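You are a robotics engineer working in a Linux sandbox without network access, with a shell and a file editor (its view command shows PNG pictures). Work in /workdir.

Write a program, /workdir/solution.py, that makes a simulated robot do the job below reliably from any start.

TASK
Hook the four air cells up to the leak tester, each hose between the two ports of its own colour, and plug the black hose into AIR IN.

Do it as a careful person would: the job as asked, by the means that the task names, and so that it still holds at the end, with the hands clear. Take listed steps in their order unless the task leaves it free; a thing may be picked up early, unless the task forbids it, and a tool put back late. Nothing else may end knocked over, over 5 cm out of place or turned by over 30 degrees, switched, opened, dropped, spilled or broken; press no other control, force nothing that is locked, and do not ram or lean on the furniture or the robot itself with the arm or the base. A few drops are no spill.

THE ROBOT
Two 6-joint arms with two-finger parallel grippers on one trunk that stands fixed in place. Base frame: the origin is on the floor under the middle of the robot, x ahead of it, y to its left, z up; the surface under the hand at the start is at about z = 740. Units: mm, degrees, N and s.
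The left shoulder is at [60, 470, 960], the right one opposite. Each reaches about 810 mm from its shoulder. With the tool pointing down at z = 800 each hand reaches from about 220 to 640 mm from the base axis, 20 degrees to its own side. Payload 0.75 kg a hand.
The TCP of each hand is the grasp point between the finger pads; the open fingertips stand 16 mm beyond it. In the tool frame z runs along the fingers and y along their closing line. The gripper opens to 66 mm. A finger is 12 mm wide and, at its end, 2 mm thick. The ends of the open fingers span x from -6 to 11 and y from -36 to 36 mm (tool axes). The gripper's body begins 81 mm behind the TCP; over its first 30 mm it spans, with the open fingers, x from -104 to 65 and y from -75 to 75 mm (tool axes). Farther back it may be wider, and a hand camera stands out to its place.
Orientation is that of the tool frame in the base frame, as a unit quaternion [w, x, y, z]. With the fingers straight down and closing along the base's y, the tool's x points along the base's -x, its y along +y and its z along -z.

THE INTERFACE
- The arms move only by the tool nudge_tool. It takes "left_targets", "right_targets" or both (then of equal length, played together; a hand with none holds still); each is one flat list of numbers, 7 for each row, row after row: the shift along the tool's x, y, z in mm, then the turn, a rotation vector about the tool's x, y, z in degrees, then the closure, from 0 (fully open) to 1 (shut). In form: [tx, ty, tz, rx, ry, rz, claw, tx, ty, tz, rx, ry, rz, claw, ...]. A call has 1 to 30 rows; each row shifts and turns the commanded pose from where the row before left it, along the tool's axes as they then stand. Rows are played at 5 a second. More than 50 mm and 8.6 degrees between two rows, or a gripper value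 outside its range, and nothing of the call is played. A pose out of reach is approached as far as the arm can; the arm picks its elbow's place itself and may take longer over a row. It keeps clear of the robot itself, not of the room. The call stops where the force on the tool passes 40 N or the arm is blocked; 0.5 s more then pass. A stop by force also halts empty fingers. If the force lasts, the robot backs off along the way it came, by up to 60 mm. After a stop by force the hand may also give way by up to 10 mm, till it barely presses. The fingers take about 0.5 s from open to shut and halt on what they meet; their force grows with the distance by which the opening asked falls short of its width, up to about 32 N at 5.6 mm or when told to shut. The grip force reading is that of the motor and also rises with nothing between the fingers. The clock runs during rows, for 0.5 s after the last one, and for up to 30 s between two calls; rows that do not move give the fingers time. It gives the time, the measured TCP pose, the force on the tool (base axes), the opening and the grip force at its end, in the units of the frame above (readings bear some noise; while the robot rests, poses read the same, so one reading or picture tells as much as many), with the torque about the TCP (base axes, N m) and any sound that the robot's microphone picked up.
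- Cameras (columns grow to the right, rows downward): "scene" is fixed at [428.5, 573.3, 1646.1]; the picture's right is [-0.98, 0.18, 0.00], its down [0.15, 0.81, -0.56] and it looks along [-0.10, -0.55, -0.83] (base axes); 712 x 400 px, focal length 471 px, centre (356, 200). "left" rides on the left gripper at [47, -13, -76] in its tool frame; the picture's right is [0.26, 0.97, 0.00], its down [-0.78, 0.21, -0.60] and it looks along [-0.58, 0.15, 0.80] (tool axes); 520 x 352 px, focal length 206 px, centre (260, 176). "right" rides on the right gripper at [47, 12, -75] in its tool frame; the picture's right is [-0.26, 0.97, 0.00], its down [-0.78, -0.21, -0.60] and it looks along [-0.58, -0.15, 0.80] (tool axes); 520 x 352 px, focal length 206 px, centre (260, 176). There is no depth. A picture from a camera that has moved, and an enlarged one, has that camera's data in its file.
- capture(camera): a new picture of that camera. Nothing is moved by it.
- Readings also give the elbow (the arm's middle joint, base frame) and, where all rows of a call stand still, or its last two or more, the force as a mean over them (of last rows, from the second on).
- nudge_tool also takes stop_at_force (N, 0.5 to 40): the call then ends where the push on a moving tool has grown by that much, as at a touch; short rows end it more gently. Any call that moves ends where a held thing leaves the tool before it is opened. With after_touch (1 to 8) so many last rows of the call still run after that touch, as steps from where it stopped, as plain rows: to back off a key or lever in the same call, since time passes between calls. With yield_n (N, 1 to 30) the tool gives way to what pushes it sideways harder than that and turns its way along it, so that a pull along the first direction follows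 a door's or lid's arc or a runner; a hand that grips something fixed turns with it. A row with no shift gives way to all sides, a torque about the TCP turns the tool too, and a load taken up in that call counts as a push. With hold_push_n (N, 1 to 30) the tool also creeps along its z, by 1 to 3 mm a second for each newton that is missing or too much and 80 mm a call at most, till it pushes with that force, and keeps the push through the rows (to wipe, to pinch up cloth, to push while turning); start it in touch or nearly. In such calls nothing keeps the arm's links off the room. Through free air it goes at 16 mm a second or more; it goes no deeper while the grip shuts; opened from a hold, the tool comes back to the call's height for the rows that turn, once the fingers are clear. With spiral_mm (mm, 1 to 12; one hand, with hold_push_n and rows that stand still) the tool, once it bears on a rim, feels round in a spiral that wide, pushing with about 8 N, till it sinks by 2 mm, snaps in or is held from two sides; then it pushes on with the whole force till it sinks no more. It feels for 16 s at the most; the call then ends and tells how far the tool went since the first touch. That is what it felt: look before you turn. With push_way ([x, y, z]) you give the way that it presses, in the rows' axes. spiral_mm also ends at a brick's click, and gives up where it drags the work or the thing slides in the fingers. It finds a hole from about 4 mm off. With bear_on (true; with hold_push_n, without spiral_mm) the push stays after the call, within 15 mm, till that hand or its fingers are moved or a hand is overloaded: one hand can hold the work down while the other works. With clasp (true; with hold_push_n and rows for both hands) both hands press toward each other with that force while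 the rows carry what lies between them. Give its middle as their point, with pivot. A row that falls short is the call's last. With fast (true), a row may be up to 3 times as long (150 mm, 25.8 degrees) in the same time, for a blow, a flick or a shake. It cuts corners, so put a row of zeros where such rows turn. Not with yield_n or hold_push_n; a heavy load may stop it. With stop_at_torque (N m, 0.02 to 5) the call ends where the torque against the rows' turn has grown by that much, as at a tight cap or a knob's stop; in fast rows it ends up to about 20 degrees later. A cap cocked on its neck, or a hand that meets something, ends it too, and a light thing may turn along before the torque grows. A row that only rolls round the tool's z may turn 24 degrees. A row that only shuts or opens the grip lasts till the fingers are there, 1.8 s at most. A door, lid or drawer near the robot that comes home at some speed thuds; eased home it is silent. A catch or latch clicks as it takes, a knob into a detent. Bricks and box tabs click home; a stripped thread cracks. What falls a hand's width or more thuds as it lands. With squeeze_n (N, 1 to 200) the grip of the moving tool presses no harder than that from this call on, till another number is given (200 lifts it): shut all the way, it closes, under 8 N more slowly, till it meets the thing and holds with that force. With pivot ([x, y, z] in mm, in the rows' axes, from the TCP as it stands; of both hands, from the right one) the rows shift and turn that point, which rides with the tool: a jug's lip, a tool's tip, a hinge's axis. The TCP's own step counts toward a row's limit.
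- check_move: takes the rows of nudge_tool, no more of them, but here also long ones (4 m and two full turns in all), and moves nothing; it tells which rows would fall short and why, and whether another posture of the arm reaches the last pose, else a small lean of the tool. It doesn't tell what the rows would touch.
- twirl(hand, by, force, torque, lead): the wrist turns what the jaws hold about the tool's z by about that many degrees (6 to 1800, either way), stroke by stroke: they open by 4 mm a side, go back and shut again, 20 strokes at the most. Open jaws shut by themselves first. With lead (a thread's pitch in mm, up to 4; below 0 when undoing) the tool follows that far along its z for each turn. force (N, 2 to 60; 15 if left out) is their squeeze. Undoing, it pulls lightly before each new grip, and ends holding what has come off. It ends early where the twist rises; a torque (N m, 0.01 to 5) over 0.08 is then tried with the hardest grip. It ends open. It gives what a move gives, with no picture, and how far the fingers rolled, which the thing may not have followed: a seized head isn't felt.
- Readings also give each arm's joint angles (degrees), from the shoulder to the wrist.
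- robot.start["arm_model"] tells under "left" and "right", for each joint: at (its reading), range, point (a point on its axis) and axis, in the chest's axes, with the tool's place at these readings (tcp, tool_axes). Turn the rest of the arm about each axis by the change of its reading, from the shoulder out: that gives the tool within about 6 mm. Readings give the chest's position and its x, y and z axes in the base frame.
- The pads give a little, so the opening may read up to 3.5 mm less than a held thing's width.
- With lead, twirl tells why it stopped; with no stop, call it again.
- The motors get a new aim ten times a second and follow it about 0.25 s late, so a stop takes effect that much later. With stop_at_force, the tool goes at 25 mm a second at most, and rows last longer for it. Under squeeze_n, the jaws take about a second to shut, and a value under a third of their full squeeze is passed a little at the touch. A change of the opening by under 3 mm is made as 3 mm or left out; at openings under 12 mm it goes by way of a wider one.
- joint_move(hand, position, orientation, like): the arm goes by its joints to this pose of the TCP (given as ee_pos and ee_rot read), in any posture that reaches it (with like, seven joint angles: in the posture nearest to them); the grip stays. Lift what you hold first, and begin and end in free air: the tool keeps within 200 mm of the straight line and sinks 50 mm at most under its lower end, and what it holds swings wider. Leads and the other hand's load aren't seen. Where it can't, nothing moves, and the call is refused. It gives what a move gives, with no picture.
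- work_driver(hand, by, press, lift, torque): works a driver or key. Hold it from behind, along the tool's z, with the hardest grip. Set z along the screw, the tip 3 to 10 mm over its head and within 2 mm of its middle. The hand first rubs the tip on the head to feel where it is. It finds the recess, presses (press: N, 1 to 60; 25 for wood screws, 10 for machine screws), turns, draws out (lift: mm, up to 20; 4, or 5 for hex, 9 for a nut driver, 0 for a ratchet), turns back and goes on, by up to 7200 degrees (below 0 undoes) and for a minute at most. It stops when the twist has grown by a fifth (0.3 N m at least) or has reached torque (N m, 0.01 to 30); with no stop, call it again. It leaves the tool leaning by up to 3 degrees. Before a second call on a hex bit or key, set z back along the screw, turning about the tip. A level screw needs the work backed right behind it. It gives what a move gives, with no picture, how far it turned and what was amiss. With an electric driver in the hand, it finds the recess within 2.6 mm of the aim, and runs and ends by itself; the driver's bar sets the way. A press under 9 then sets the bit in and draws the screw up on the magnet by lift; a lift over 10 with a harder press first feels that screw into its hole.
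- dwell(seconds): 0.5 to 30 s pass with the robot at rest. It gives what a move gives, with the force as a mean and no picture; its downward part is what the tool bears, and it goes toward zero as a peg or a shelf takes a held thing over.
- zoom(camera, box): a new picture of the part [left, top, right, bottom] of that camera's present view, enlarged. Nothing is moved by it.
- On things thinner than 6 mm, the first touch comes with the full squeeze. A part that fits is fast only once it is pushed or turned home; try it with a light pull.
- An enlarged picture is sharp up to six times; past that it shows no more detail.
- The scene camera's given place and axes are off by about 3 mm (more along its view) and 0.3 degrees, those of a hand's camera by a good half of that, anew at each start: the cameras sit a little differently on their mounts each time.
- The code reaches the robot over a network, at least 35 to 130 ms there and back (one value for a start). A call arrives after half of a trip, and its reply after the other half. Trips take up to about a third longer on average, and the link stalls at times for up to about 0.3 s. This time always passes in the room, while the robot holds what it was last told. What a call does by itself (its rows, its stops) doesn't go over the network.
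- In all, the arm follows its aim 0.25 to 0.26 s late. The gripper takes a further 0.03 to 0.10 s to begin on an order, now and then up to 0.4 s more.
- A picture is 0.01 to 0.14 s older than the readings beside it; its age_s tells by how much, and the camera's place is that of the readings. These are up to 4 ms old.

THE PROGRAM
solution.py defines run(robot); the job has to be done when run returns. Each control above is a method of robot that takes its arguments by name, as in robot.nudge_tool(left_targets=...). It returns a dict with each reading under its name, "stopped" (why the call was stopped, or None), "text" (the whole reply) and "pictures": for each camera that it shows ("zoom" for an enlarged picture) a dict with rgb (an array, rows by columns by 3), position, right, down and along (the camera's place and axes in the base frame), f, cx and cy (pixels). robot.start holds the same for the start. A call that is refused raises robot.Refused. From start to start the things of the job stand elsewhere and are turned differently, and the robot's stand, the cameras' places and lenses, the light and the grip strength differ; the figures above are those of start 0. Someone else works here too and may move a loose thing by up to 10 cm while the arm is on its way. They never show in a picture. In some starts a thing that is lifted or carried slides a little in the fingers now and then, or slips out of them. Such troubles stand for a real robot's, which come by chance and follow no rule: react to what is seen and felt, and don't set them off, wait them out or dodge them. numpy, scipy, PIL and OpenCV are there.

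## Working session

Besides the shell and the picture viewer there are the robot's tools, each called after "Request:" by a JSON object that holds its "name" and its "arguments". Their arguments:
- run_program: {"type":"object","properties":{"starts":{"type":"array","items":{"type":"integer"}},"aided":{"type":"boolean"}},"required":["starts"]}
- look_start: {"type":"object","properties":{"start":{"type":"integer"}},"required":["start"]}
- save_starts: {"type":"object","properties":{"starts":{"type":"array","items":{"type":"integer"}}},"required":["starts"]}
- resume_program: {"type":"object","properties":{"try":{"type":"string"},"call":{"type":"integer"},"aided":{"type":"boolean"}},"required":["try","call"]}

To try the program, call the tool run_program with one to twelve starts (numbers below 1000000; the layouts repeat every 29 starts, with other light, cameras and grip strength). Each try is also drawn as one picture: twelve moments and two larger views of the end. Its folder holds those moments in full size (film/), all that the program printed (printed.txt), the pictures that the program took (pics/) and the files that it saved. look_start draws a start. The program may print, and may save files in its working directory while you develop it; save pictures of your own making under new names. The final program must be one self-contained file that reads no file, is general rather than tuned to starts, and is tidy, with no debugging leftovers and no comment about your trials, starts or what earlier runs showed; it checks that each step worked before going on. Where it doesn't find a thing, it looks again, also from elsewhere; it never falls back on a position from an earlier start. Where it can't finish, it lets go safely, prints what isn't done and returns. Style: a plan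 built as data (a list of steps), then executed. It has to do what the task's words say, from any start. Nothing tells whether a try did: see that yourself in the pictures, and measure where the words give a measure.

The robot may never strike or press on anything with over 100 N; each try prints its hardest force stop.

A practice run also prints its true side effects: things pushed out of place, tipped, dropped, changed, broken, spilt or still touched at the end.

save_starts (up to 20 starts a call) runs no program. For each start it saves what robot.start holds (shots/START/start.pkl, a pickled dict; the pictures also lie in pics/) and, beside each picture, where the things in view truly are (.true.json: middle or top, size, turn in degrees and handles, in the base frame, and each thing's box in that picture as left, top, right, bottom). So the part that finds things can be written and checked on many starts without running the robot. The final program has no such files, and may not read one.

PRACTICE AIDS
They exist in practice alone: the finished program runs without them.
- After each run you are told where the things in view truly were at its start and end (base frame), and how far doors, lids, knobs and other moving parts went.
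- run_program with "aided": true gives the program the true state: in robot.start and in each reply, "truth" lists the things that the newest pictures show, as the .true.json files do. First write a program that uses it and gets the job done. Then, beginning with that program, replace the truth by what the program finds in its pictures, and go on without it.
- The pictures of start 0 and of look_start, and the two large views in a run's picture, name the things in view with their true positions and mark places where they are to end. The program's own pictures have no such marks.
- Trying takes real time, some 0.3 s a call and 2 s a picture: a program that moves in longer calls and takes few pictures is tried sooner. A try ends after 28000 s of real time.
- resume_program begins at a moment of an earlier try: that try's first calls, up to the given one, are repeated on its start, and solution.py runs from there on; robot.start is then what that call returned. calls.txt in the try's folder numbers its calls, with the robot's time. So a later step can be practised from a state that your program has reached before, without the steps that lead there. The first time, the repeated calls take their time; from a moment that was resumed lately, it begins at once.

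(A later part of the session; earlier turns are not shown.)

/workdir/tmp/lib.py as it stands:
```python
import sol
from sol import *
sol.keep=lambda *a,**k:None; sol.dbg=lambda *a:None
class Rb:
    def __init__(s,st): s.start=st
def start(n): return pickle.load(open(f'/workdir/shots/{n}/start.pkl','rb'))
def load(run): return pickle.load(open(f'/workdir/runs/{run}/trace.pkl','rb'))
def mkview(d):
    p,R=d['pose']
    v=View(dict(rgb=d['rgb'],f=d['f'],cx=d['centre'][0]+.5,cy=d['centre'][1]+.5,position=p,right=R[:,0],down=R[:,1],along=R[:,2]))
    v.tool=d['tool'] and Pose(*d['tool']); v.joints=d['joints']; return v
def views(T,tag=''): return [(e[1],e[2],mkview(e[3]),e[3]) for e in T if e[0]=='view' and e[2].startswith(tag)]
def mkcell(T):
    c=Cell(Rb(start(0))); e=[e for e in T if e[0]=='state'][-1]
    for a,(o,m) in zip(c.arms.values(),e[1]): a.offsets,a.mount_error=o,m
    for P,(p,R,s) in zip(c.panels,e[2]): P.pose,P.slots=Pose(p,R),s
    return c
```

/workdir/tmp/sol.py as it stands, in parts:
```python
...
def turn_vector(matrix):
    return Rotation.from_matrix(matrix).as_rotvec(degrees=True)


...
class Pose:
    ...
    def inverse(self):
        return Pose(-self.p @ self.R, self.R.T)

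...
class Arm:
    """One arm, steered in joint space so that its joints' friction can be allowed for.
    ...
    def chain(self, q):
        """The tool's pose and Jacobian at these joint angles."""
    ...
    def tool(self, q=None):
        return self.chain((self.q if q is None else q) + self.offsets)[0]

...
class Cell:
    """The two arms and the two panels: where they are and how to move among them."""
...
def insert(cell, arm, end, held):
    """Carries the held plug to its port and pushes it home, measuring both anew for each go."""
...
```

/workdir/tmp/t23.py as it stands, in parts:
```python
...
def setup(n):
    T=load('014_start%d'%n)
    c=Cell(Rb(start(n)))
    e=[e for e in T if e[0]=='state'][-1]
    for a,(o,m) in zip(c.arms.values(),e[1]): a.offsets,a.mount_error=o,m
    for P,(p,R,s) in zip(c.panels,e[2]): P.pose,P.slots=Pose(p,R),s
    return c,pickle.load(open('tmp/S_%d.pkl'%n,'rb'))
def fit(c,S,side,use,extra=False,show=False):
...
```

```bash
cd /workdir && cat > tmp/t25.py <<'E'
import sys; sys.path.insert(0,'tmp')
from lib import *
for n in (0,8,14):
    st=start(n); T=load('014_start%d'%n); c=Cell(Rb(st)); last=None
    print('start',n, st['chest position'], st['chest axes'])
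    for side,arm in c.arms.items():
        w,x,y,z=st[side+'_ee_rot']; read=Pose(np.array(st[side+'_ee_pos']),Rotation.from_quat([x,y,z,w]).as_matrix())
        d=arm.home.inverse()@read; print(side,'home vs read',d.p,turn_vector(d.R),'mount',arm.mount.p,(read.inverse()@arm._lens.pose).p)
    D={'left':[],'right':[]}; B={'left':[],'right':[]}
    for e in T:
        if e[0]=='send': last=e
        if e[0]=='view' and e[3]['joints'] is not None:
            arm=c.arms[last[1]]; d=arm.tool(last[4]).inverse()@arm.tool(e[3]['joints']); D[last[1]].append(np.r_[d.p,turn_vector(d.R)])
            B[last[1]].append(arm.tool(e[3]['joints']).p-arm.tool(last[4]).p)
    for k,v in D.items(): print(k,len(v),'tool frame',np.mean(v,0),np.std(v,0),'base',np.mean(B[k],0),np.std(B[k],0))
    print([ (e[5]['chest position'],e[5]['chest axes'][0]) for e in T if e[0]=='send'][::40])
E
python3 tmp/t25.py
```

```text
start 0 [0.1, -0.2, 959.8] [[1.0, -0.0004, 0.0], [0.0004, 1.0, 0.0], [0.0, 0.0, 1.0]]
left home vs read [ 0.42  0.22 -0.3 ] [ 0.03 -0.02  0.03] mount [ 47.44 -13.09 -77.07] [ 46.98 -13.37 -76.78]
right home vs read [ 0.02  0.15 -0.2 ] [ 0.08 -0.01 -0.08] mount [ 46.95  12.02 -75.87] [ 46.91  11.83 -75.69]
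left 74 tool frame [-0.77 -0.25  0.44  0.03 -0.03  0.  ] [0.54 0.51 0.35 0.05 0.09 0.07] base [ 0.73 -0.43  0.18] [0.71 0.42 0.33]
right 31 tool frame [-0.19  0.01  0.55  0.   -0.01 -0.  ] [0.24 0.51 0.3  0.06 0.06 0.12] base [ 0.54 -0.39 -0.3 ] [0.29 0.25 0.27]
[([0.1, -0.2, 959.8], [1.0, 0.0, 0.0]), ([0.1, -0.2, 959.8], [1.0, 0.0, 0.0]), ([0.0, -0.2, 959.8], [1.0, 0.0, 0.0001]), ([-0.1, -0.2, 959.8], [1.0, 0.0, 0.0002]), ([-0.2, -0.2, 959.8], [1.0, 0.0, 0.0004]), ([0.1, -0.2, 959.8], [1.0, 0.0, 0.0]), ([-0.3, -0.1, 959.8], [1.0, 0.0, 0.0005]), ([0.1, -0.2, 959.8], [1.0, 0.0, 0.0]), ([0.1, -0.2, 959.8], [1.0, 0.0, 0.0]), ([0.1, -0.2, 959.8], [1.0, 0.0, 0.0]), ([0.1, -0.2, 959.8], [1.0, 0.0, 0.0]), ([0.1, -0.0, 959.9], [1.0, 0.0, 0.0])]
start 8 [-0.1, 0.1, 960.0] [[1.0, 0.0, 0.0], [0.0, 1.0, 0.0], [0.0, 0.0, 1.0]]
left home vs read [ 0.  -0.1 -0. ] [-0.04  0.09  0.04] mount [ 47.8  -13.01 -76.59] [ 47.91 -12.89 -76.52]
right home vs read [-0.1 -0.2  0. ] [-0.01 -0.06 -0.  ] mount [ 47.56  11.87 -75.77] [ 47.58  12.09 -75.82]
left 43 tool frame [-0.77  0.45 -0.14 -0.03  0.03 -0.03] [0.34 0.44 0.18 0.05 0.06 0.07] base [0.13 0.23 0.56] [0.73 0.35 0.35]
right 33 tool frame [-0.46  0.15  0.29 -0.05 -0.03 -0.02] [0.35 0.29 0.32 0.05 0.08 0.06] base [ 0.37 -0.33 -0.  ] [0.25 0.54 0.19]
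[([-0.1, 0.1, 960.0], [1.0, 0.0, 0.0]), ([-0.1, 0.1, 960.0], [1.0, 0.0, 0.0]), ([-0.5, 0.1, 960.0], [1.0, 0.0, 0.0004]), ([-0.3, 0.2, 960.0], [1.0, 0.0, 0.0002]), ([-0.3, 0.1, 960.0], [1.0, 0.0, 0.0003]), ([-0.1, 0.1, 960.0], [1.0, 0.0, 0.0]), ([-0.5, 0.4, 960.0], [1.0, 0.0, 0.0005]), ([-0.3, -0.1, 960.0], [1.0, 0.0, 0.0003])]
start 14 [0.2, 0.2, 960.0] [[1.0, -0.0004, 0.0], [0.0004, 1.0, 0.0], [0.0, 0.0, 1.0]]
left home vs read [ 0.18 -0.05 -0.1 ] [-0.03  0.02 -0.01] mount [ 46.15 -12.68 -77.14] [ 45.99 -12.57 -77.04]
right home vs read [ 0.16 -0.29 -0.1 ] [ 0.01  0.03 -0.02] mount [ 46.53  12.7  -75.61] [ 46.4   12.99 -75.49]
left 50 tool frame [-0.33  0.2   0.93  0.02 -0.   -0.02] [0.81 0.62 0.36 0.07 0.08 0.06] base [ 1.24  0.18 -0.38] [0.39 0.5  0.28]
right 31 tool frame [ 0.15  0.28  0.25 -0.04  0.   -0.03] [0.58 0.31 0.27 0.09 0.08 0.08] base [ 0.41  0.35 -0.24] [0.31 0.36 0.3 ]
[([0.2, 0.2, 960.0], [1.0, 0.0, 0.0]), ([0.2, 0.2, 960.0], [1.0, 0.0, 0.0]), ([0.2, 0.2, 960.0], [1.0, 0.0, 0.0]), ([0.2, 0.2, 960.0], [1.0, 0.0, 0.0]), ([0.0, 0.1, 960.0], [1.0, 0.0, 0.0002]), ([-0.1, 0.3, 960.0], [1.0, 0.0, 0.0003]), ([-0.1, 0.2, 960.0], [1.0, 0.0, 0.0003]), ([0.2, 0.2, 960.0], [1.0, 0.0, 0.0])]
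```

```bash
cd /workdir && cat > tmp/t26.py <<'E'
import sys; sys.path.insert(0,'tmp')
from lib import *
for n in (0,8,14):
    st=start(n); T=load('014_start%d'%n); c=Cell(Rb(st)); last=None
    rows={'left':[],'right':[]}; J={'left':[],'right':[]}
    for e in T:
        if e[0]=='send':
            last=e; arm=c.arms[e[1]]; r=e[5]
            J[e[1]].append(np.array(r[e[1]+'_ee_pos'])-arm.tool(np.array(r[e[1]+'_joint angles'])[arm.JOINTS]).p)
        if e[0]=='view' and e[3]['joints'] is not None:
            arm=c.arms[last[1]]; t=arm.tool(last[4]); l=arm.tool(e[3]['joints'])
            rows[last[1]].append((l.p-t.p,t.R,t.p,l.p-arm.tool(np.array(last[5][last[1]+'_joint angles'])[arm.JOINTS]).p,last[5]['time']))
    for side,R in rows.items():
        y=np.concatenate([r[0] for r in R])
        print(n,side,'ee-FK',np.mean(J[side],0),np.std(J[side],0),'cam-FK',np.mean([r[3] for r in R],0),np.std([r[3] for r in R],0))
        for name,A in (('a+Rb',np.vstack([np.c_[np.eye(3),r[1]] for r in R])),('a+Mp',np.vstack([np.c_[np.eye(3),np.kron(np.eye(3),(r[2]-[400,0,850])/100)] for r in R]))):
            x=np.linalg.lstsq(A,y,rcond=None)[0]; print('   ',name,x,'res %.2f'%(y-A@x).std())
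    if n==0:
        for r in rows['left'][:40]: print(r[4],r[0],r[2])
E
python3 tmp/t26.py
```

```text
0 left ee-FK [-0.11  0.32  0.21] [0.26 0.27 0.32] cam-FK [ 0.6  -0.07  0.39] [0.73 0.44 0.46]
    a+Rb [-0.08 -0.83  1.3  -0.33  0.41  1.55] res 0.23
    a+Mp [ 0.96 -0.56  0.18  0.93 -0.14  0.22 -0.23  0.14 -0.04  0.19  0.    0.21] res 0.39
0 right ee-FK [0.07 0.39 0.26] [0.22 0.28 0.25] cam-FK [ 0.61 -0.07  0.01] [0.38 0.3  0.35]
    a+Rb [ 0.39 -0.64  0.15  0.17  0.43  0.37] res 0.23
    a+Mp [ 0.36 -0.21 -0.13 -0.19 -0.07 -0.21  0.17  0.06  0.19  0.16  0.08  0.31] res 0.21
11.6 [ 1.24 -0.19  0.63] [308.  101.2 972.8]
11.6 [ 1.24 -0.19  0.63] [308.  101.2 972.8]
14.3 [ 1.63 -1.11  1.42] [326.2  78.8 906.4]
16.5 [ 1.08 -1.41  0.61] [366.1 133.4 914.7]
19.4 [ 0.92 -0.81  0.05] [411.  105.4 955.7]
21.5 [ 0.65 -0.99 -0.2 ] [463.   67.3 972.8]
24.2 [ 1.   -0.15 -0.43] [380.   -3.6 936.7]
65.1 [-0.1  -0.04  0.07] [387.8  25.3 870.3]
72.9 [ 1.39 -1.08 -0.55] [404.4  37.3 786.8]
96.6 [-0.6   0.   -0.15] [313.3 208.4 873.6]
98.5 [-0.53  0.46 -0.05] [326.1 216.2 784.4]
107.1 [ 1.02 -0.95  0.25] [405.9  -7.3 846.7]
107.1 [ 0.89 -1.    0.28] [405.9  -7.3 846.7]
136.0 [-0.84 -0.45 -0.03] [214.8  63.1 930.3]
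138.6 [-1.24 -0.48 -0.61] [241.   96.2 790.2]
165.6 [-0.48 -0.58 -0.04] [330.  145.3 877. ]
167.6 [-0.34  0.61 -0.19] [341.9 148.6 786.8]
176.5 [ 1.19 -0.59  0.08] [411.5  34.1 847.7]
176.5 [ 1.18 -0.5  -0.04] [411.5  34.1 847.7]
208.4 [-0.79 -0.31  0.25] [352.2 158.6 873.3]
210.3 [-0.32  0.48  0.12] [363.6 162.  783.3]
219.3 [ 1.48 -0.45  0.35] [414.5  80.6 849.3]
219.3 [ 1.48 -0.47  0.36] [414.5  80.6 849.3]
235.2 [ 1.   -0.18  0.45] [406.   61.9 901.9]
245.4 [-0.33 -0.24  0.02] [292.6 150.6 877.2]
247.2 [-0.57  0.02 -0.03] [304.7 155.5 785.7]
256.1 [ 1.44 -0.28  0.42] [409.6 120.9 852.8]
256.1 [ 1.44 -0.28  0.42] [409.6 120.9 852.8]
272.1 [ 0.49 -0.04  0.05] [405.9 119.9 903. ]
438.2 [ 1.23 -1.03  0.33] [401.8 -55.9 905.8]
447.0 [ 0.09 -0.26  0.23] [320.8 134.8 876.8]
448.9 [ 0.94 -0.06 -0.74] [329.6 134.2 786.9]
456.1 [ 1.3  -0.98  0.14] [406.4 -12.5 830.8]
456.1 [ 1.2  -1.02  0.15] [406.4 -12.5 830.8]
474.8 [ 1.25 -0.47  0.52] [403.2   6.8 905.2]
484.7 [-0.49  0.03  0.02] [349.9 143.9 876.7]
486.4 [-0.31  0.29 -0.24] [363.4 149.4 787.5]
494.9 [ 1.3  -0.79  0.28] [413.1  34.8 848.9]
494.9 [ 1.3  -0.79  0.28] [413.1  34.8 848.9]
513.2 [ 1.14 -0.4   0.24] [403.  -52.9 906.6]
8 left ee-FK [ 0.09 -0.08 -0.02] [0.26 0.3  0.28] cam-FK [0.21 0.11 0.57] [0.71 0.36 0.44]
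    a+Rb [-0.48 -0.48  0.97 -0.63  0.67  0.92] res 0.21
    a+Mp [ 0.25  0.32  0.84  0.66 -0.2   0.31 -0.08 -0.01 -0.22  0.03 -0.15  0.01] res 0.41
8 right ee-FK [ 0.14 -0.07  0.15] [0.24 0.26 0.29] cam-FK [ 0.47 -0.41  0.12] [0.31 0.57 0.3 ]
    a+Rb [-0.16 -0.65 -0.1  -0.48  0.64  0.13] res 0.20
    a+Mp [ 0.51 -0.11  0.02 -0.1   0.01 -0.29  0.31  0.16  0.48  0.04  0.02  0.09] res 0.24
14 left ee-FK [-0.28 -0.02 -0.  ] [0.22 0.28 0.32] cam-FK [ 0.95  0.18 -0.39] [0.44 0.53 0.42]
    a+Rb [ 1.22 -0.06  0.98  0.85  0.31  1.18] res 0.25
    a+Mp [ 1.33  0.4  -0.4   0.04 -0.04 -0.29 -0.07 -0.1   0.13 -0.   -0.    0.08] res 0.39
14 right ee-FK [-0.1  -0.08  0.08] [0.24 0.3  0.34] cam-FK [ 0.33  0.3  -0.2 ] [0.33 0.39 0.43]
    a+Rb [ 0.82  0.38  0.19  0.66 -0.2   0.08] res 0.24
    a+Mp [ 0.57  0.27 -0.46 -0.22 -0.02 -0.19 -0.25 -0.13 -0.27  0.12 -0.02  0.3 ] res 0.26
```

```bash
cd /workdir
cat > tmp/t27.py <<'E'
import sys; sys.path.insert(0,'tmp')
exec(open('tmp/t23.py').read().split("for n in (0,8,14)")[0])
for n in (0,8,14):
    c,S=setup(n); print('start',n); T=load('014_start%d'%n); Q={}
    for e in T:
        if e[0]=='send': last=e[4]
        if e[0]=='view': Q[e[1]]=last
    S=[(s[0],Q[s[8]],*s[2:]) for s in S]
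    for side in ('left','right'):
        fit(c,S,side,lambda s:s[7]=='cal')
        fit(c,S,side,lambda s:True)
E
python3 tmp/t27.py
```

```text
start 0
left [ -0.     0.18  -0.5   -0.56   0.94  -2.41   0.57   0.48   1.4    0.05   0.02   0.01 466.29  57.32 785.44   0.51   0.  ] rms cal 0.10 zoom 1.02
left [ -0.    -0.08  -0.36  -0.61   0.95  -2.85  -0.63  -0.22   0.84  -0.09   0.03   0.05 466.02  56.88 786.61  -0.04   0.  ] rms cal 0.21 zoom 0.23
right [  -0.     -0.32    0.41    2.12   -0.76    2.19   -1.93   -1.4     3.64   -0.05   -0.19   -0.1   463.64 -299.6   784.4     0.45    0.  ] rms cal 0.17 zoom 0.36
right [   0.     -0.34    0.42    2.12   -0.77    2.     -1.17   -1.38    3.72   -0.15   -0.23   -0.15  464.11 -299.24  784.88    0.68    0.  ] rms cal 0.21 zoom 0.19
start 8
left [  0.    -0.11   0.08   2.07   0.41  -3.28   1.3    0.03   2.66  -0.21   0.13   0.08 509.67 147.87 784.67  -0.86   0.  ] rms cal 0.11 zoom 0.38
left [  0.    -0.05   0.09   2.06   0.42  -3.11   1.62   1.2    2.8    0.     0.07   0.03 509.29 148.1  784.29  -0.71   0.  ] rms cal 0.15 zoom 0.19
right [  -0.      0.07    0.32    1.44   -2.69   -1.84   -1.09   -0.55    2.46    0.03    0.01    0.02  520.13 -202.29  784.01    0.36    0.  ] rms cal 0.31 zoom 0.55
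right [  -0.      0.12    0.31    1.5    -2.71   -1.96    0.15   -0.88    2.41    0.14   -0.01   -0.01  519.41 -201.16  782.63    0.54    0.  ] rms cal 0.36 zoom 0.21
start 14
left [ -0.    -0.13   0.2    1.88   0.93   2.64   2.33   0.41  -0.06  -0.06  -0.18  -0.19 558.31 149.19 785.03  -0.53   0.  ] rms cal 0.20 zoom 0.42
left [ -0.    -0.32   0.25   1.86   0.86   2.5    1.56  -1.03  -0.2   -0.22  -0.04  -0.06 558.77 148.9  785.66  -0.67   0.  ] rms cal 0.24 zoom 0.17
right [   0.      0.14    0.22    0.16    1.01   -6.03   -0.01   -0.21   -0.28   -0.16   -0.11   -0.1   559.86 -204.43  783.71    0.08    0.  ] rms cal 0.19 zoom 0.47
right [   0.      0.17    0.21    0.16    1.02   -5.81   -0.71   -0.22   -0.66   -0.04   -0.12   -0.09  559.12 -205.24  783.04   -0.19    0.  ] rms cal 0.25 zoom 0.25
```

```bash
cd /workdir && grep -h -B0 'True' runs/014_*/dbg.txt | cut -c1-80; cat > tmp/t28.py <<'E'
import sys; sys.path.insert(0,'tmp')
from lib import *
def show(n,pic,count):
    T=load('014_start%d'%n); c=mkcell(T); on=False; k=0; prev=None
    c=Cell(Rb(start(n)))
    for e in T:
        if e[0]=='view' and e[1]==pic: on=True
        if on and e[0]=='send':
            arm=c.arms[e[1]]; r=e[5]; tool,J=arm.chain(e[4]); F=np.array(r[e[1]+'_force']); M=np.array(r[e[1]+'_torque'])
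            tau=-(np.degrees(F)@J[:3]/1000+M@J[3:])
            print(r['time'],'dq',e[4]-prev if prev is not None else 0,'aim-q',e[3]-e[4],'tau',tau,F); prev=e[4]; k+=1
            if k>=count: break
    print()
show(14,38,17); show(0,92,16); show(0,43,14)
E
python3 tmp/t28.py
```

```text
push 14.00 [10.81  0.6   0.33] [-28.3, 15.2, 9.0] True
--
push 14.00 [11.05  0.77 -0.17] [-27.8, 16.8, 6.4] True
--
push 17.50 [11.63  0.29 -0.3 ] [-26.0, -8.8, 3.1] True
--
push 14.00 [13.13  0.57  0.19] [-24.3, -3.9, 7.0] True
--
push 17.50 [12.14 -0.02  0.04] [-25.8, -5.2, 5.1] True
--
push 14.00 [12.16  0.19  0.24] [-24.6, -0.5, 7.1] True
--
push inf [10.63  0.99 -0.06] [-1.3, 0.4, 1.5] True
--
push 14.00 [10.79  0.67 -0.46] [-23.9, 12.1, 6.1] True
--
push 10.50 [11.7   0.81  0.6 ] [-28.4, 16.7, 9.5] True
--
push 17.50 [10.04  0.1  -0.17] [-26.8, 4.3, 5.9] True
--
push 17.50 [10.27 -0.04  0.26] [-27.2, 6.5, 7.3] True
--
push 14.00 [12.34 -0.33  0.16] [-28.5, -14.0, 7.3] True
--
push 17.50 [12.95 -0.19  0.04] [-34.3, -13.7, 6.9] True
--
push 14.00 [11.2   0.3   0.17] [-30.3, -10.7, 7.1] True
--
push 14.00 [11.91  0.2  -0.39] [-26.1, -5.9, 5.1] True
--
push 10.50 [10.66  0.32 -0.3 ] [-21.5, 6.4, 7.1] True
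--
push 21.00 [10.15 -0.03 -0.65] [-24.5, 5.3, 0.9] True
--
push 24.50 [12.41 -0.1  -0.01] [-31.7, 7.3, 2.9] True
--
push 21.00 [11.81 -0.25 -0.35] [-30.7, 6.0, 4.1] True
--
push 17.50 [12.88  0.28 -0.17] [-28.3, -7.6, 3.0] True
--
push 24.50 [12.28  0.48 -0.31] [-36.0, -9.8, 1.5] True
--
push 24.50 [12.81  0.57 -0.29] [-30.6, -6.4, -0.8] True
--
push 17.50 [11.33  0.3  -0.08] [-28.5, 11.2, 6.0] True
--
push 17.50 [12.54  0.19 -0.59] [-29.8, -5.4, 5.9] True
--
push 14.00 [10.54 -0.76 -0.27] [-23.2, 2.3, 3.6] True
158.5 dq 0 aim-q [ 0.01 -0.5  -0.59 -0.49 -0.19  0.02] tau [ 0.93  0.18 -3.38 -0.54 -2.46 -0.1 ] [-10.1  10.    4.6]
159.3 dq [-0.25  0.79 -1.16 -0.01  0.18 -0.38] aim-q [-0.13 -0.63 -0.66  0.38  0.25 -0.56] tau [ 1.15  0.03 -3.76 -0.52 -2.37 -0.04] [-11.1  12.    4.3]
160.2 dq [-0.45  0.33 -0.79  0.65  0.15 -1.32] aim-q [-0.14 -0.61 -0.74  0.62  0.18 -0.58] tau [ 0.83 -0.18 -3.85 -0.41 -2.57  0.05] [-11.4  11.1   4.2]
161.0 dq [-0.34  0.39 -0.86  0.88  0.2  -0.91] aim-q [-0.05 -0.66 -0.64  0.23  0.09 -0.32] tau [ 0.77 -0.1  -4.   -0.45 -2.59  0.04] [-12.4  11.9   4.4]
161.8 dq [-0.03 -0.08 -0.33  0.15 -0.16 -0.44] aim-q [ 0.3  -2.31 -0.42 -0.27 -0.17  0.38] tau [ 0.97 -2.98 -2.96 -0.5  -1.26 -0.07] [-3.1  4.3 -3.3]
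162.6 dq [-0.03  0.05  0.51 -0.64 -0.06  0.82] aim-q [ 0.33 -0.59 -0.03  0.21  0.31 -0.25] tau [ 0.37  3.32  2.75  0.53  0.57 -0.04] [ 3.5 -2.3  4.7]
163.4 dq [ 0.05  0.15 -0.55  0.38  0.3  -0.16] aim-q [ 0.23 -0.68 -0.49  0.25  0.03 -0.52] tau [ 1.78 -0.76 -4.11 -0.29 -2.51  0.07] [-10.4  12.7   2.8]
164.1 dq [-0.02  0.26 -0.72  0.71  0.4  -0.76] aim-q [-0.3  -0.62 -0.43 -0.14 -0.47 -0.38] tau [-0.02 -0.23 -5.1  -0.8  -3.06 -0.02] [-17.2  14.2   5.2]
165.0 dq [-0.11 -0.05  0.46 -0.25 -0.82  0.05] aim-q [-0.81 -0.67 -0.61 -0.72 -0.12 -0.44] tau [-3.19  3.04 -0.01 -0.65 -0.53 -0.21] [-9.9  0.6  7.3]
165.8 dq [-0.19  0.35 -0.64 -0.51  0.38 -0.49] aim-q [-1.15 -1.16 -0.36 -0.69 -0.02  0.12] tau [-2.34 -2.   -6.09 -1.33 -2.67  0.12] [-19.8  11.6   2.4]
166.8 dq [-0.35  0.16 -0.57  1.1  -0.02 -0.97] aim-q [-1.13 -0.89 -0.8  -0.79  0.29  0.34] tau [-2.65 -1.19 -5.34 -1.23 -2.47  0.14] [-19.1  10.3   3.5]
167.5 dq [ 0.03  0.24 -0.5   0.11  0.46  0.24] aim-q [-1.28 -0.82 -0.94 -0.77  0.09 -0.04] tau [-2.1  -1.49 -6.95 -1.38 -3.6   0.1 ] [-23.7  15.    4.7]
168.3 dq [ 0.01  0.09 -0.17  0.01  0.17 -0.07] aim-q [-1.85 -0.97 -0.95 -1.27 -0.29 -0.1 ] tau [-3.94 -1.53 -7.14 -1.92 -3.5  -0.03] [-26.5  13.    5. ]
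169.1 dq [-0.06  0.02  0.03 -0.18 -0.22  0.14] aim-q [-2.35 -1.11 -1.02 -1.46 -0.61 -0.24] tau [-7.34 -0.52 -4.59 -1.91 -1.95  0.08] [-23.2   2.7   4.9]
169.9 dq [-0.    0.05 -0.1  -0.02  0.14 -0.04] aim-q [-2.94 -1.19 -1.19 -1.68 -0.41 -0.44] tau [-8.01 -1.18 -5.88 -2.69 -2.31 -0.23] [-27.6   4.6   4.7]
170.6 dq [-0.09  0.04 -0.05 -0.09 -0.15  0.13] aim-q [-3.4  -1.35 -1.24 -1.89 -0.61 -0.69] tau [-9.58 -0.58 -4.55 -2.72 -1.52 -0.18] [-25.6  -0.5   4.9]
171.7 dq [-0.18  0.08 -0.18 -0.13 -0.31 -0.38] aim-q [-3.84 -1.38 -1.49 -1.84 -0.12 -0.77] tau [-0.94  3.07  4.6   0.55  2.03 -0.1 ] [ 9.  -9.6  1.9]

534.5 dq 0 aim-q [-0.13  0.48 -2.17  1.17  0.02 -1.37] tau [ 0.61  0.77 -3.49 -0.42 -2.27  0.04] [-9.5 15.1  6.2]
535.3 dq [-0.6   0.49 -1.2   0.94 -0.31 -1.81] aim-q [ 0.01  0.52 -2.27  1.01  0.25 -1.5 ] tau [ 0.6   1.66 -2.8  -0.34 -2.18  0.  ] [-9.3 14.4  7.4]
536.1 dq [-0.35  0.3  -0.68  1.45 -0.1  -1.51] aim-q [ 0.04  0.54 -2.28  0.92  0.58 -1.14] tau [ 1.01  0.56 -3.85 -0.36 -2.5   0.11] [-9.8 16.5  6.2]
536.9 dq [-0.14  0.37 -0.71  0.36  0.13 -0.57] aim-q [-0.09  0.45 -2.14  1.19  0.65 -1.32] tau [ 1.18  1.13 -3.36 -0.43 -1.98 -0.03] [-9.2 17.   6.5]
537.7 dq [-0.04  0.03 -0.23  1.17  0.05 -1.22] aim-q [-0.13 -1.57 -1.46  0.24  0.08 -0.27] tau [ 0.12 -3.68 -3.98 -0.58 -0.96  0.04] [-4.8  7.9 -3.7]
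538.5 dq [-0.02 -0.02  0.    0.04 -0.   -0.06] aim-q [-0.14 -2.15 -0.8  -0.26  0.08  0.26] tau [-1.46 -3.39  0.   -0.07  1.34  0.1 ] [ 3.5 -8.2 -7.9]
539.3 dq [-0.05 -0.07  0.45 -1.63 -0.15  2.09] aim-q [-0.15 -0.1  -1.28  1.25  0.18 -1.77] tau [-0.76  2.44  2.99  0.32  0.85 -0.09] [ 3.1 -7.3  2.1]
540.1 dq [-0.19  0.34 -0.64  0.96  0.02 -0.95] aim-q [-0.19  0.45 -2.13  1.16  0.36 -1.88] tau [ 1.07  1.58 -4.77 -0.56 -2.91  0.  ] [-14.2  23.4   9.3]
540.9 dq [-0.01  0.17 -0.48  1.13  0.36 -1.05] aim-q [-0.37  0.37 -1.95  0.48 -0.19 -1.6 ] tau [ 0.21  1.38 -6.   -0.85 -3.4  -0.05] [-18.6  27.1  10.4]
541.8 dq [ 0.04  0.01  0.09 -0.36 -0.07 -0.23] aim-q [-1.17 -2.46 -0.83 -0.11 -0.24 -1.17] tau [-5.27 -1.44  1.66 -0.35  2.08 -0.12] [ -0.6 -14.4  -5.1]
542.6 dq [-0.41 -0.16  0.32 -0.55 -0.48 -0.21] aim-q [-1.49 -2.56 -1.04 -0.11  0.19 -0.22] tau [-5.   -5.09 -1.81 -0.62  1.22  0.16] [-3.4 -8.7 -9. ]
543.5 dq [-0.22  0.29 -0.57  0.52 -0.01 -0.1 ] aim-q [-1.56  0.14 -2.21  0.59  0.75 -1.27] tau [-3.34 -0.71 -5.47 -1.08 -1.6   0.04] [-18.5  17.8   5. ]
544.3 dq [-0.07  0.26 -0.65  0.94  0.43 -0.87] aim-q [-1.7   0.14 -2.21  0.37  0.37 -1.33] tau [-3.03  0.45 -6.34 -1.16 -2.58  0.03] [-22.6  24.    8.8]
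545.1 dq [-0.1   0.02 -0.16  0.56 -0.   -0.61] aim-q [-2.46  0.12 -2.33 -0.28 -0.17 -1.05] tau [-5.65 -0.27 -6.97 -1.45 -2.76  0.05] [-26.9  21.6   8.5]
545.9 dq [-0.1   0.02 -0.03  0.2  -0.15 -0.09] aim-q [-3.13  0.06 -2.42 -1.22 -0.09 -0.87] tau [-8.47  1.8  -4.98 -1.77 -1.56 -0.25] [-28.6  16.   10.8]
547.0 dq [-0.    0.05 -0.1   0.15  0.08 -0.29] aim-q [-3.88 -0.01 -2.49 -1.85 -0.16 -0.52] tau [ 0.07  0.01 -1.5  -0.15 -0.63  0.01] [-4.3  6.6  1.6]

221.1 dq 0 aim-q [-0.36 -0.06 -1.18 -0.01 -0.47 -0.36] tau [ 1.5   0.24 -3.77 -0.74 -2.68 -0.05] [-7.8 12.3  5.5]
221.9 dq [-0.65  0.13 -0.68 -0.19 -0.93 -0.46] aim-q [-0.2   0.03 -1.45  0.76  0.03 -0.96] tau [ 1.24  0.24 -4.28 -0.7  -2.86  0.04] [-9.7 13.9  5.9]
222.7 dq [-0.14  0.38 -0.96  1.21  0.68 -1.27] aim-q [-0.34 -0.05 -1.18  0.51  0.06 -0.84] tau [ 1.9  -0.76 -4.76 -0.75 -2.48  0.06] [-8.3 15.3  3.5]
223.5 dq [-0.5   0.2  -0.23 -0.18 -0.61 -0.16] aim-q [-0.17 -0.03 -1.39  0.47  0.01 -1.15] tau [ 1.2  -0.06 -3.9  -0.81 -2.63 -0.1 ] [-8.7 12.   4.8]
224.3 dq [-0.42  0.17 -0.72  0.88  0.09 -1.42] aim-q [-0.04  0.05 -1.23  0.11  0.45 -0.36] tau [ 1.56  0.06 -4.55 -0.76 -2.66 -0.01] [-9.9 15.5  5.3]
225.1 dq [-0.12  0.31 -0.59  0.13  0.33 -0.05] aim-q [-0.2   0.1  -1.26 -0.31  0.15 -0.48] tau [ 1.14  1.02 -5.47 -1.03 -3.45 -0.04] [-14.7  19.4   8.8]
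225.9 dq [-0.17  0.11 -0.23  0.1  -0.04 -0.63] aim-q [-0.21  0.16 -1.31 -0.5  -0.43 -0.35] tau [ 0.44  1.04 -5.31 -1.13 -3.75 -0.07] [-15.6  17.1   9.3]
226.7 dq [-0.04  0.07 -0.14  0.07  0.06 -0.01] aim-q [-0.31  0.24 -1.38 -0.69 -0.6  -0.08] tau [ 0.55  1.14 -5.13 -0.91 -3.73  0.03] [-15.   17.    9.3]
227.5 dq [-0.12  0.01  0.05 -0.34 -0.27  0.38] aim-q [-0.78  0.2  -1.51 -0.92 -0.43 -0.57] tau [-0.79  1.93 -5.04 -1.42 -3.38 -0.22] [-18.3  16.9  10.9]
228.3 dq [-0.04  0.03 -0.11  0.14  0.05 -0.44] aim-q [-1.41  0.24 -1.74 -1.07 -0.28 -0.49] tau [-2.49  0.25 -6.95 -1.87 -3.79 -0.05] [-23.5  17.9   9.3]
229.2 dq [-0.01  0.04  0.03 -0.47 -0.08  0.53] aim-q [-1.98  0.2  -1.94 -1.22 -0.37 -0.99] tau [-3.77  0.99 -6.61 -2.19 -3.52 -0.18] [-25.8  16.7  10.8]
230.0 dq [-0.2   0.19 -0.39  0.36  0.07 -0.93] aim-q [-2.43  0.05 -1.87 -1.49 -0.1  -0.43] tau [-4.88 -0.08 -7.26 -2.45 -2.89 -0.11] [-27.5  16.7   8.5]
230.8 dq [-0.19  0.08 -0.14 -0.16 -0.22 -0.13] aim-q [-2.41  0.14 -2.1  -1.16 -0.23 -0.53] tau [-5.5   0.02 -7.14 -2.42 -3.05 -0.06] [-28.3  15.2   9. ]
231.6 dq [-0.04  0.01 -0.11  0.26  0.05 -0.54] aim-q [-0.02 -1.34 -0.7   0.26 -0.01 -0.29] tau [ 0.61 -0.84 -0.39  0.02  0.22 -0.03] [ 1.   1.2 -2.1]
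```

```bash
cd /workdir && cat > tmp/t29.py <<'E'
import sys; sys.path.insert(0,'tmp')
from lib import *
for n,side in ((0,'left'),(14,'left'),(0,'right')):
    T=load('014_start%d'%n); c=Cell(Rb(start(n))); arm=c.arms[side]; k=0
    print(n,side)
    for e in T:
        if e[0]=='send' and e[1]==side:
            if np.abs(arm.rest-e[4]).max()<8 or (n==0 and side=='left' and 55<e[5]['time']<165):
                print('%6.1f'%e[5]['time'],e[2],'rest' if np.abs(arm.rest-e[4]).max()<8 else '    ',e[3]-e[4],arm.tool(e[3]).p-arm.tool(e[4]).p,np.round(arm.tool(e[4]).p), [l[:90] for l in e[5]['text'].splitlines()[:1] if not l.startswith('time') and 'played' not in l])
print(e[5]['text'] if e[0]=='send' else [e for e in T if e[0]=='send'][5][5]['text'])
E
python3 tmp/t29.py
```

```text
0 left
   3.0 12 rest [-0.47 -0.23 -0.06  0.4   0.21 -0.55] [0.69 1.33 1.44] [ 109.  191. 1105.] []
  28.0 14 rest [-0.15 -1.34  0.04 -0.02  0.29 -0.59] [-0.01  4.53  6.44] [ 110.  188. 1100.] []
  65.1 27      [-0.14 -0.69 -0.21 -0.15 -0.37  0.28] [ 3.02 -1.76  7.7 ] [388.  25. 870.] []
  72.1 30      [-0.05 -0.1  -0.05 -0.47 -0.26  0.4 ] [ 1.65 -1.12  1.95] [404.  37. 816.] []
  72.9 1      [-0.04 -0.21  0.05 -0.17 -0.24  0.08] [ 0.78 -0.88  1.9 ] [404.  37. 787.] []
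  74.2 2      [-0.31  0.04 -1.29 -0.14 -0.21 -0.05] [ 6.35 -5.54  6.43] [412.  37. 771.] []
  75.0 1      [-0.24 -0.04 -1.16 -0.18 -0.22  0.16] [ 5.67 -5.48  6.64] [416.  35. 771.] []
  76.0 2      [-0.23  0.09 -1.22 -0.48 -0.2   0.2 ] [ 6.21 -5.37  5.99] [422.  35. 760.] []
  77.3 1      [-0.33  0.29 -1.29 -0.34 -0.2   0.04] [ 6.55 -4.51  4.21] [424.  35. 758.] []
  78.3 1      [-0.29  0.17 -1.16  0.05 -0.06 -0.  ] [ 5.35 -3.91  4.21] [425.  34. 758.] []
  79.5 3      [ 0.14 -2.87 -0.13  0.35  0.5  -0.28] [ 2.17 -6.78 27.32] [396.  36. 788.] []
  82.7 12      [-0.22  0.36 -0.13  0.09 -0.16 -0.21] [ 1.14  0.6  -1.87] [330. 214. 789.] []
  83.9 3      [-0.22  0.51 -0.04  0.22 -0.72 -0.34] [ 1.52  0.03 -3.11] [330. 217. 762.] []
  84.7 1      [ 0.02 -0.98 -0.59 -0.29 -0.09  0.39] [ 6.26 -5.16  8.34] [330. 217. 762.] []
  85.7 1      [ 0.01 -1.01 -0.55  0.3  -0.09 -0.17] [ 5.36 -5.86  8.44] [331. 218. 762.] []
  86.9 3      [-0.13 -2.2  -0.66 -0.03 -0.04  0.18] [ 8.19 -6.27 17.1 ] [333. 216. 809.] []
  90.3 14 rest [ 0.11 -1.01 -0.61  0.1   0.29  0.25] [-1.21  1.63  8.18] [ 111.  189. 1098.] []
  96.6 27      [-0.23 -0.75 -0.25  0.06 -0.12  0.04] [ 2.8  -1.46  5.61] [313. 208. 874.] []
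  98.5 5      [ 0.31  0.39 -1.2  -0.14  0.82  0.09] [ 1.49 -4.41  1.76] [326. 216. 784.] []
  99.7 2      [ 0.2   0.05 -0.79 -0.18 -0.17  0.28] [ 2.71 -5.08  1.02] [325. 216. 768.] []
 100.7 2      [ 0.29  0.47 -0.81 -0.22 -0.53  0.41] [ 2.21 -5.29 -2.34] [326. 214. 756.] []
 101.7 1      [ 0.17  0.41 -0.75 -0.15 -0.62  0.36] [ 2.51 -4.89 -2.34] [325. 214. 756.] []
 102.9 3      [-0.16 -2.41 -0.1   0.11  0.52 -0.47] [ 3.6  -3.91 16.43] [324. 215. 799.] []
 107.1 18      [-0.12 -1.96 -0.47  0.39 -0.19 -0.43] [ 3.33 -5.12 22.88] [406.  -7. 847.] []
 109.2 6      [-0.35 -0.09 -1.04  0.27 -0.53 -0.54] [ 4.91 -4.71  7.54] [417. -56. 789.] []
 110.0 1      [-0.28 -0.29 -0.73  0.24 -0.5  -0.6 ] [ 3.91 -3.96  7.85] [423. -57. 791.] []
 110.8 1      [-0.23 -0.3  -0.74  0.3  -0.56 -0.52] [ 3.38 -4.48  8.07] [428. -57. 792.] []
 111.6 1      [-0.33 -0.37 -0.65  0.44 -0.74 -0.4 ] [ 3.77 -4.15  8.25] [430. -58. 792.] []
 112.4 1      [-0.38 -0.21 -0.92  0.31 -0.45 -0.65] [ 5.23 -3.72  8.21] [431. -58. 792.] []
 113.2 1      [-1.19 -0.36 -0.7  -0.87 -0.08  0.49] [14.17  3.34  9.55] [431. -58. 792.] []
 114.0 1      [-1.87 -1.38  0.01 -1.05 -0.1   0.48] [20.06  8.6  16.59] [431. -58. 790.] []
 114.9 1      [-2.58 -1.47 -1.02 -0.93  0.67  0.31] [29.92 11.2  23.89] [431. -58. 790.] []
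 116.3 4      [ 0.2  -2.94 -0.38  0.81  0.35 -0.72] [ 2.21 -8.79 33.86] [416. -55. 788.] []
 119.8 14      [ 0.04 -0.1  -0.1  -0.14  0.02  0.02] [ 0.69 -1.02  1.12] [346. 217. 781.] []
 121.1 3      [ 0.21  0.02 -0.71 -0.34 -0.12  0.37] [ 2.53 -5.86  1.9 ] [348. 215. 759.] []
 122.1 1      [-0.1  -1.44 -0.41 -0.08  0.03  0.  ] [ 4.74 -6.07 10.52] [348. 215. 759.] []
 123.1 1      [-0.15 -1.45 -0.45  0.13  0.19 -0.36] [ 4.54 -5.57 10.72] [348. 214. 759.] []
 124.5 4      [-0.11 -2.37  0.43 -0.12  0.   -0.17] [ 2.41 -2.11 14.19] [349. 212. 808.] []
 129.9 24 rest [-0.27 -0.74 -0.81  0.23  0.46 -0.5 ] [0.32 1.27 7.88] [ 110.  191. 1100.] []
 136.0 26      [-0.21 -0.65 -0.81  0.12  0.24 -0.16] [ 2.13 -2.59  8.6 ] [215.  63. 930.] []
 138.6 8      [-0.28  0.11  0.19  0.43 -0.4  -0.43] [ 0.99  0.26 -1.37] [241.  96. 790.] []
 139.8 2      [ 0.02 -0.02  0.03  0.32 -0.04 -0.51] [-0.74 -0.73  0.26] [235.  94. 772.] []
 140.8 2      [ 0.2   0.19 -0.11  0.23  0.03 -0.47] [-1.75 -1.13 -0.8 ] [231.  94. 758.] []
 142.2 1      [ 0.21  0.18 -0.64  0.33 -0.65 -0.56] [ 1.66 -6.12  0.47] [231.  94. 757.] []
 143.2 1      [ 0.2   0.11 -0.56  0.25 -0.35 -0.22] [ 0.96 -4.92  0.87] [232.  93. 757.] []
 144.4 3      [-0.46 -2.4  -1.03  0.02  0.86 -0.02] [ 8.27 -6.96 22.  ] [246.  93. 802.] []
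 147.3 9      [-0.2   0.07 -0.09 -0.24 -0.23  0.  ] [ 2.36  0.46 -0.15] [339. 152. 782.] []
 148.5 3      [ 0.01  0.28 -0.42 -0.11 -0.59 -0.06] [ 2.88 -3.01 -0.56] [340. 152. 759.] []
 149.3 1      [-0.23 -1.2  -0.5   0.22  0.07 -0.04] [ 5.81 -4.77 10.77] [340. 152. 759.] []
 150.3 1      [-0.25 -1.19 -0.46  0.38  0.01 -0.49] [ 5.51 -4.87 10.57] [341. 152. 759.] []
 151.5 3      [-0.22 -2.56 -0.7   0.16  0.42 -0.15] [ 7.33 -6.43 22.14] [342. 150. 804.] []
 158.2 30      [ 0.1  -1.77 -0.85  0.19  0.26 -0.18] [-1.7   2.32 13.64] [ 124.  180. 1090.] []
 159.6 4 rest [-0.01 -0.49 -0.35  0.28  0.13 -0.47] [-1.03  0.57  4.21] [ 112.  192. 1104.] []
 202.3 29 rest [ 0.23 -0.64 -0.58  0.09 -0.01  0.21] [-1.41 -0.32  6.18] [ 110.  191. 1101.] []
 239.3 16 rest [ 0.36 -0.64 -0.62  0.12  0.24 -0.12] [-2.3   0.39  6.4 ] [ 111.  191. 1104.] []
 276.4 17 rest [ 0.13 -0.69 -0.33  0.22  0.06 -0.26] [-1.57  0.8   5.17] [ 111.  190. 1104.] []
 442.3 15 rest [-0.08 -1.07 -0.05  0.38  0.14 -0.34] [-1.47  2.9   5.57] [ 111.  188. 1103.] []
 471.0 25 rest [ 0.06 -0.63 -0.47  0.1   0.06 -0.32] [-0.7   0.38  5.57] [ 111.  191. 1104.] []
 478.8 15 rest [-0.2  -0.66 -0.43  0.29  0.35 -0.5 ] [-0.3   1.68  5.47] [ 110.  190. 1104.] []
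 509.3 25 rest [ 0.02 -0.42 -0.38 -0.05 -0.11 -0.43] [ 0.12 -0.31  4.1 ] [ 110.  191. 1107.] []
 517.2 15 rest [-0.22 -0.94 -0.12  0.37  0.19 -0.51] [-0.68  2.69  5.3 ] [ 111.  188. 1105.] []
 558.2 22 rest [-0.18  0.9  -0.77  0.75  1.02 -0.52] [-1.52 -1.14 -0.47] [ 109.  190. 1111.] []
 567.0 15 rest [ 0.09 -1.23 -0.05  0.25  0.52 -0.22] [-2.12  4.56  6.43] [ 110.  185. 1104.] []
 615.1 16 rest [-0.33  0.91 -0.86  0.75  0.68 -0.19] [-0.55 -2.47  0.02] [ 109.  195. 1105.] []
 639.7 22 rest [ 0.23 -0.62 -0.79  0.15  0.3  -0.04] [-1.71  0.08  7.19] [ 112.  192. 1101.] []
 707.9 15 rest [-0.66  0.19 -0.26  0.7   0.89 -0.62] [0.48 2.04 0.27] [ 110.  191. 1108.] []
 719.8 17 rest [ 0.04 -0.81 -0.79  0.14  0.31 -0.14] [-0.83  0.78  8.09] [ 110.  191. 1100.] []
 757.1 15 rest [-0.44  0.56 -0.41  0.85  0.31 -0.5 ] [-0.54 -1.61 -0.59] [ 109.  194. 1108.] []
 782.7 15 rest [-0.67  0.74 -0.92  0.72  0.96 -0.61] [ 0.95 -0.93  1.1 ] [ 109.  192. 1105.] []
14 left
   2.8 11 rest [-0.66 -0.31 -0.2   0.64  0.33 -0.88] [0.79 1.53 2.54] [ 109.  191. 1104.] []
  31.8 22 rest [ 0.46 -1.07 -0.34 -0.19  0.24  0.4 ] [-2.01  2.23  7.04] [ 112.  190. 1100.] []
  92.6 18 rest [ 0.24 -0.6  -0.73 -0.19  0.53  0.32] [-0.75  1.22  6.73] [ 109.  192. 1102.] []
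 140.9 16 rest [ 0.23 -0.59 -0.73  0.14  0.7   0.03] [-1.94  1.65  6.7 ] [ 111.  192. 1105.] []
 213.7 16 rest [ 0.25 -0.92 -0.32  0.11  0.43  0.16] [-2.13  2.61  6.17] [ 112.  190. 1103.] []
 249.7 17 rest [ 0.29 -0.92 -0.5   0.31  0.32  0.13] [-2.79  1.53  7.13] [ 111.  192. 1100.] []
 418.2 16 rest [-0.02 -0.99 -0.08  0.34  0.3  -0.18] [-1.63  3.08  5.27] [ 112.  191. 1104.] []
 434.6 4 rest [ 0.17 -0.51 -0.76  0.22  0.37  0.07] [-1.66  0.16  6.51] [ 113.  194. 1101.] []
 448.3 25 rest [ 0.02 -0.75 -0.52  0.22  0.17  0.05] [-1.02  0.9   6.42] [ 110.  192. 1104.] []
 470.8 10 rest [ 0.28 -0.55 -0.57 -0.08  0.23  0.32] [-1.2   0.41  5.68] [ 111.  192. 1102.] []
 479.1 17 rest [ 0.27 -0.82 -0.6   0.16  0.44  0.08] [-2.2   1.51  7.18] [ 112.  191. 1100.] []
 488.2 18 rest [ 0.25 -0.81 -0.73  0.09  0.5   0.2 ] [-1.83  1.46  7.79] [ 111.  191. 1101.] []
 500.3 17 rest [ 0.45 -0.68 -0.71  0.07  0.79  0.18] [-2.86  2.01  7.03] [ 112.  192. 1102.] []
 521.8 17 rest [-0.02 -0.64 -0.84  0.37  0.53 -0.  ] [-1.36  0.91  7.53] [ 110.  193. 1101.] []
 543.8 10 rest [ 0.19 -0.49 -0.19 -0.11  0.53 -0.2 ] [-1.02  2.43  3.37] [ 112.  192. 1105.] []
 552.1 17 rest [ 0.3  -0.58 -0.85  0.14  0.44  0.34] [-2.02  0.23  7.27] [ 113.  194. 1101.] []
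 561.4 19 rest [ 0.16 -0.74 -0.6   0.17  0.45  0.19] [-1.66  1.52  6.77] [ 113.  191. 1102.] []
0 right
   6.7 11 rest [-0.59 -0.33 -0.13  0.73  0.35 -0.79] [ 0.09 -1.73  2.25] [ 110. -191. 1105.] []
  57.7 19 rest [ 0.16 -0.75 -0.41 -0.09  0.23  0.01] [-0.71 -1.43  5.85] [ 111. -191. 1101.] []
 314.6 18 rest [ 0.01 -0.79 -0.81  0.18  0.45 -0.42] [-0.85 -1.15  8.11] [ 109. -191. 1100.] []
 352.0 19 rest [ 0.18 -0.88 -0.09  0.21 -0.21 -0.1 ] [-1.83 -0.89  4.89] [ 112. -188. 1099.] []
 393.4 19 rest [ 0.45 -0.64 -0.73  0.11  0.01  0.47] [-2.5   0.91  6.99] [ 111. -192. 1099.] []
 434.6 18 rest [-0.01 -0.36 -0.82  0.34  0.28  0.01] [-1.02  0.63  6.01] [ 110. -192. 1099.] []
 735.0 18 rest [ 0.21 -0.13 -0.69  0.13  0.02  0.  ] [-1.19  1.79  4.24] [ 110. -192. 1102.] []
time: 782.7
left_ee_pos: [108.7, 191.8, 1104.9]
left_ee_rot: [0.015, 0.501, 0.865, -0.01]
left_force: [1.8, -12.5, 7.1]
left_torque: [-0.12, -0.09, 0.02]
left_finger_gap: 25.5
left_gripper_force: 0.1
left_joint angles: [80.5, -15.3, 0.0, 97.8, -0.6, 95.6, 20.3]
left_elbow: [56.2, 491.0, 1265.1]
right_ee_pos: [110.0, -191.5, 1103.1]
right_ee_rot: [0.005, -0.495, 0.869, -0.002]
right_force: [0.5, 0.0, 0.7]
right_torque: [0.0, 0.01, 0.0]
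right_finger_gap: 24.7
right_gripper_force: 0.0
right_joint angles: [80.2, -14.1, 0.0, 97.0, -0.6, 97.0, 20.7]
right_elbow: [57.0, -485.1, 1264.9]
left joints allow a turn about the tool's z of: [190.0, -150.0]
chest position: [0.1, -0.0, 959.9]
chest axes: [[1.0, 0.0, 0.0], [0.0, 1.0, 0.0], [0.0, 0.0, 1.0]]
stops so far: 7, the hardest at 41 N
```

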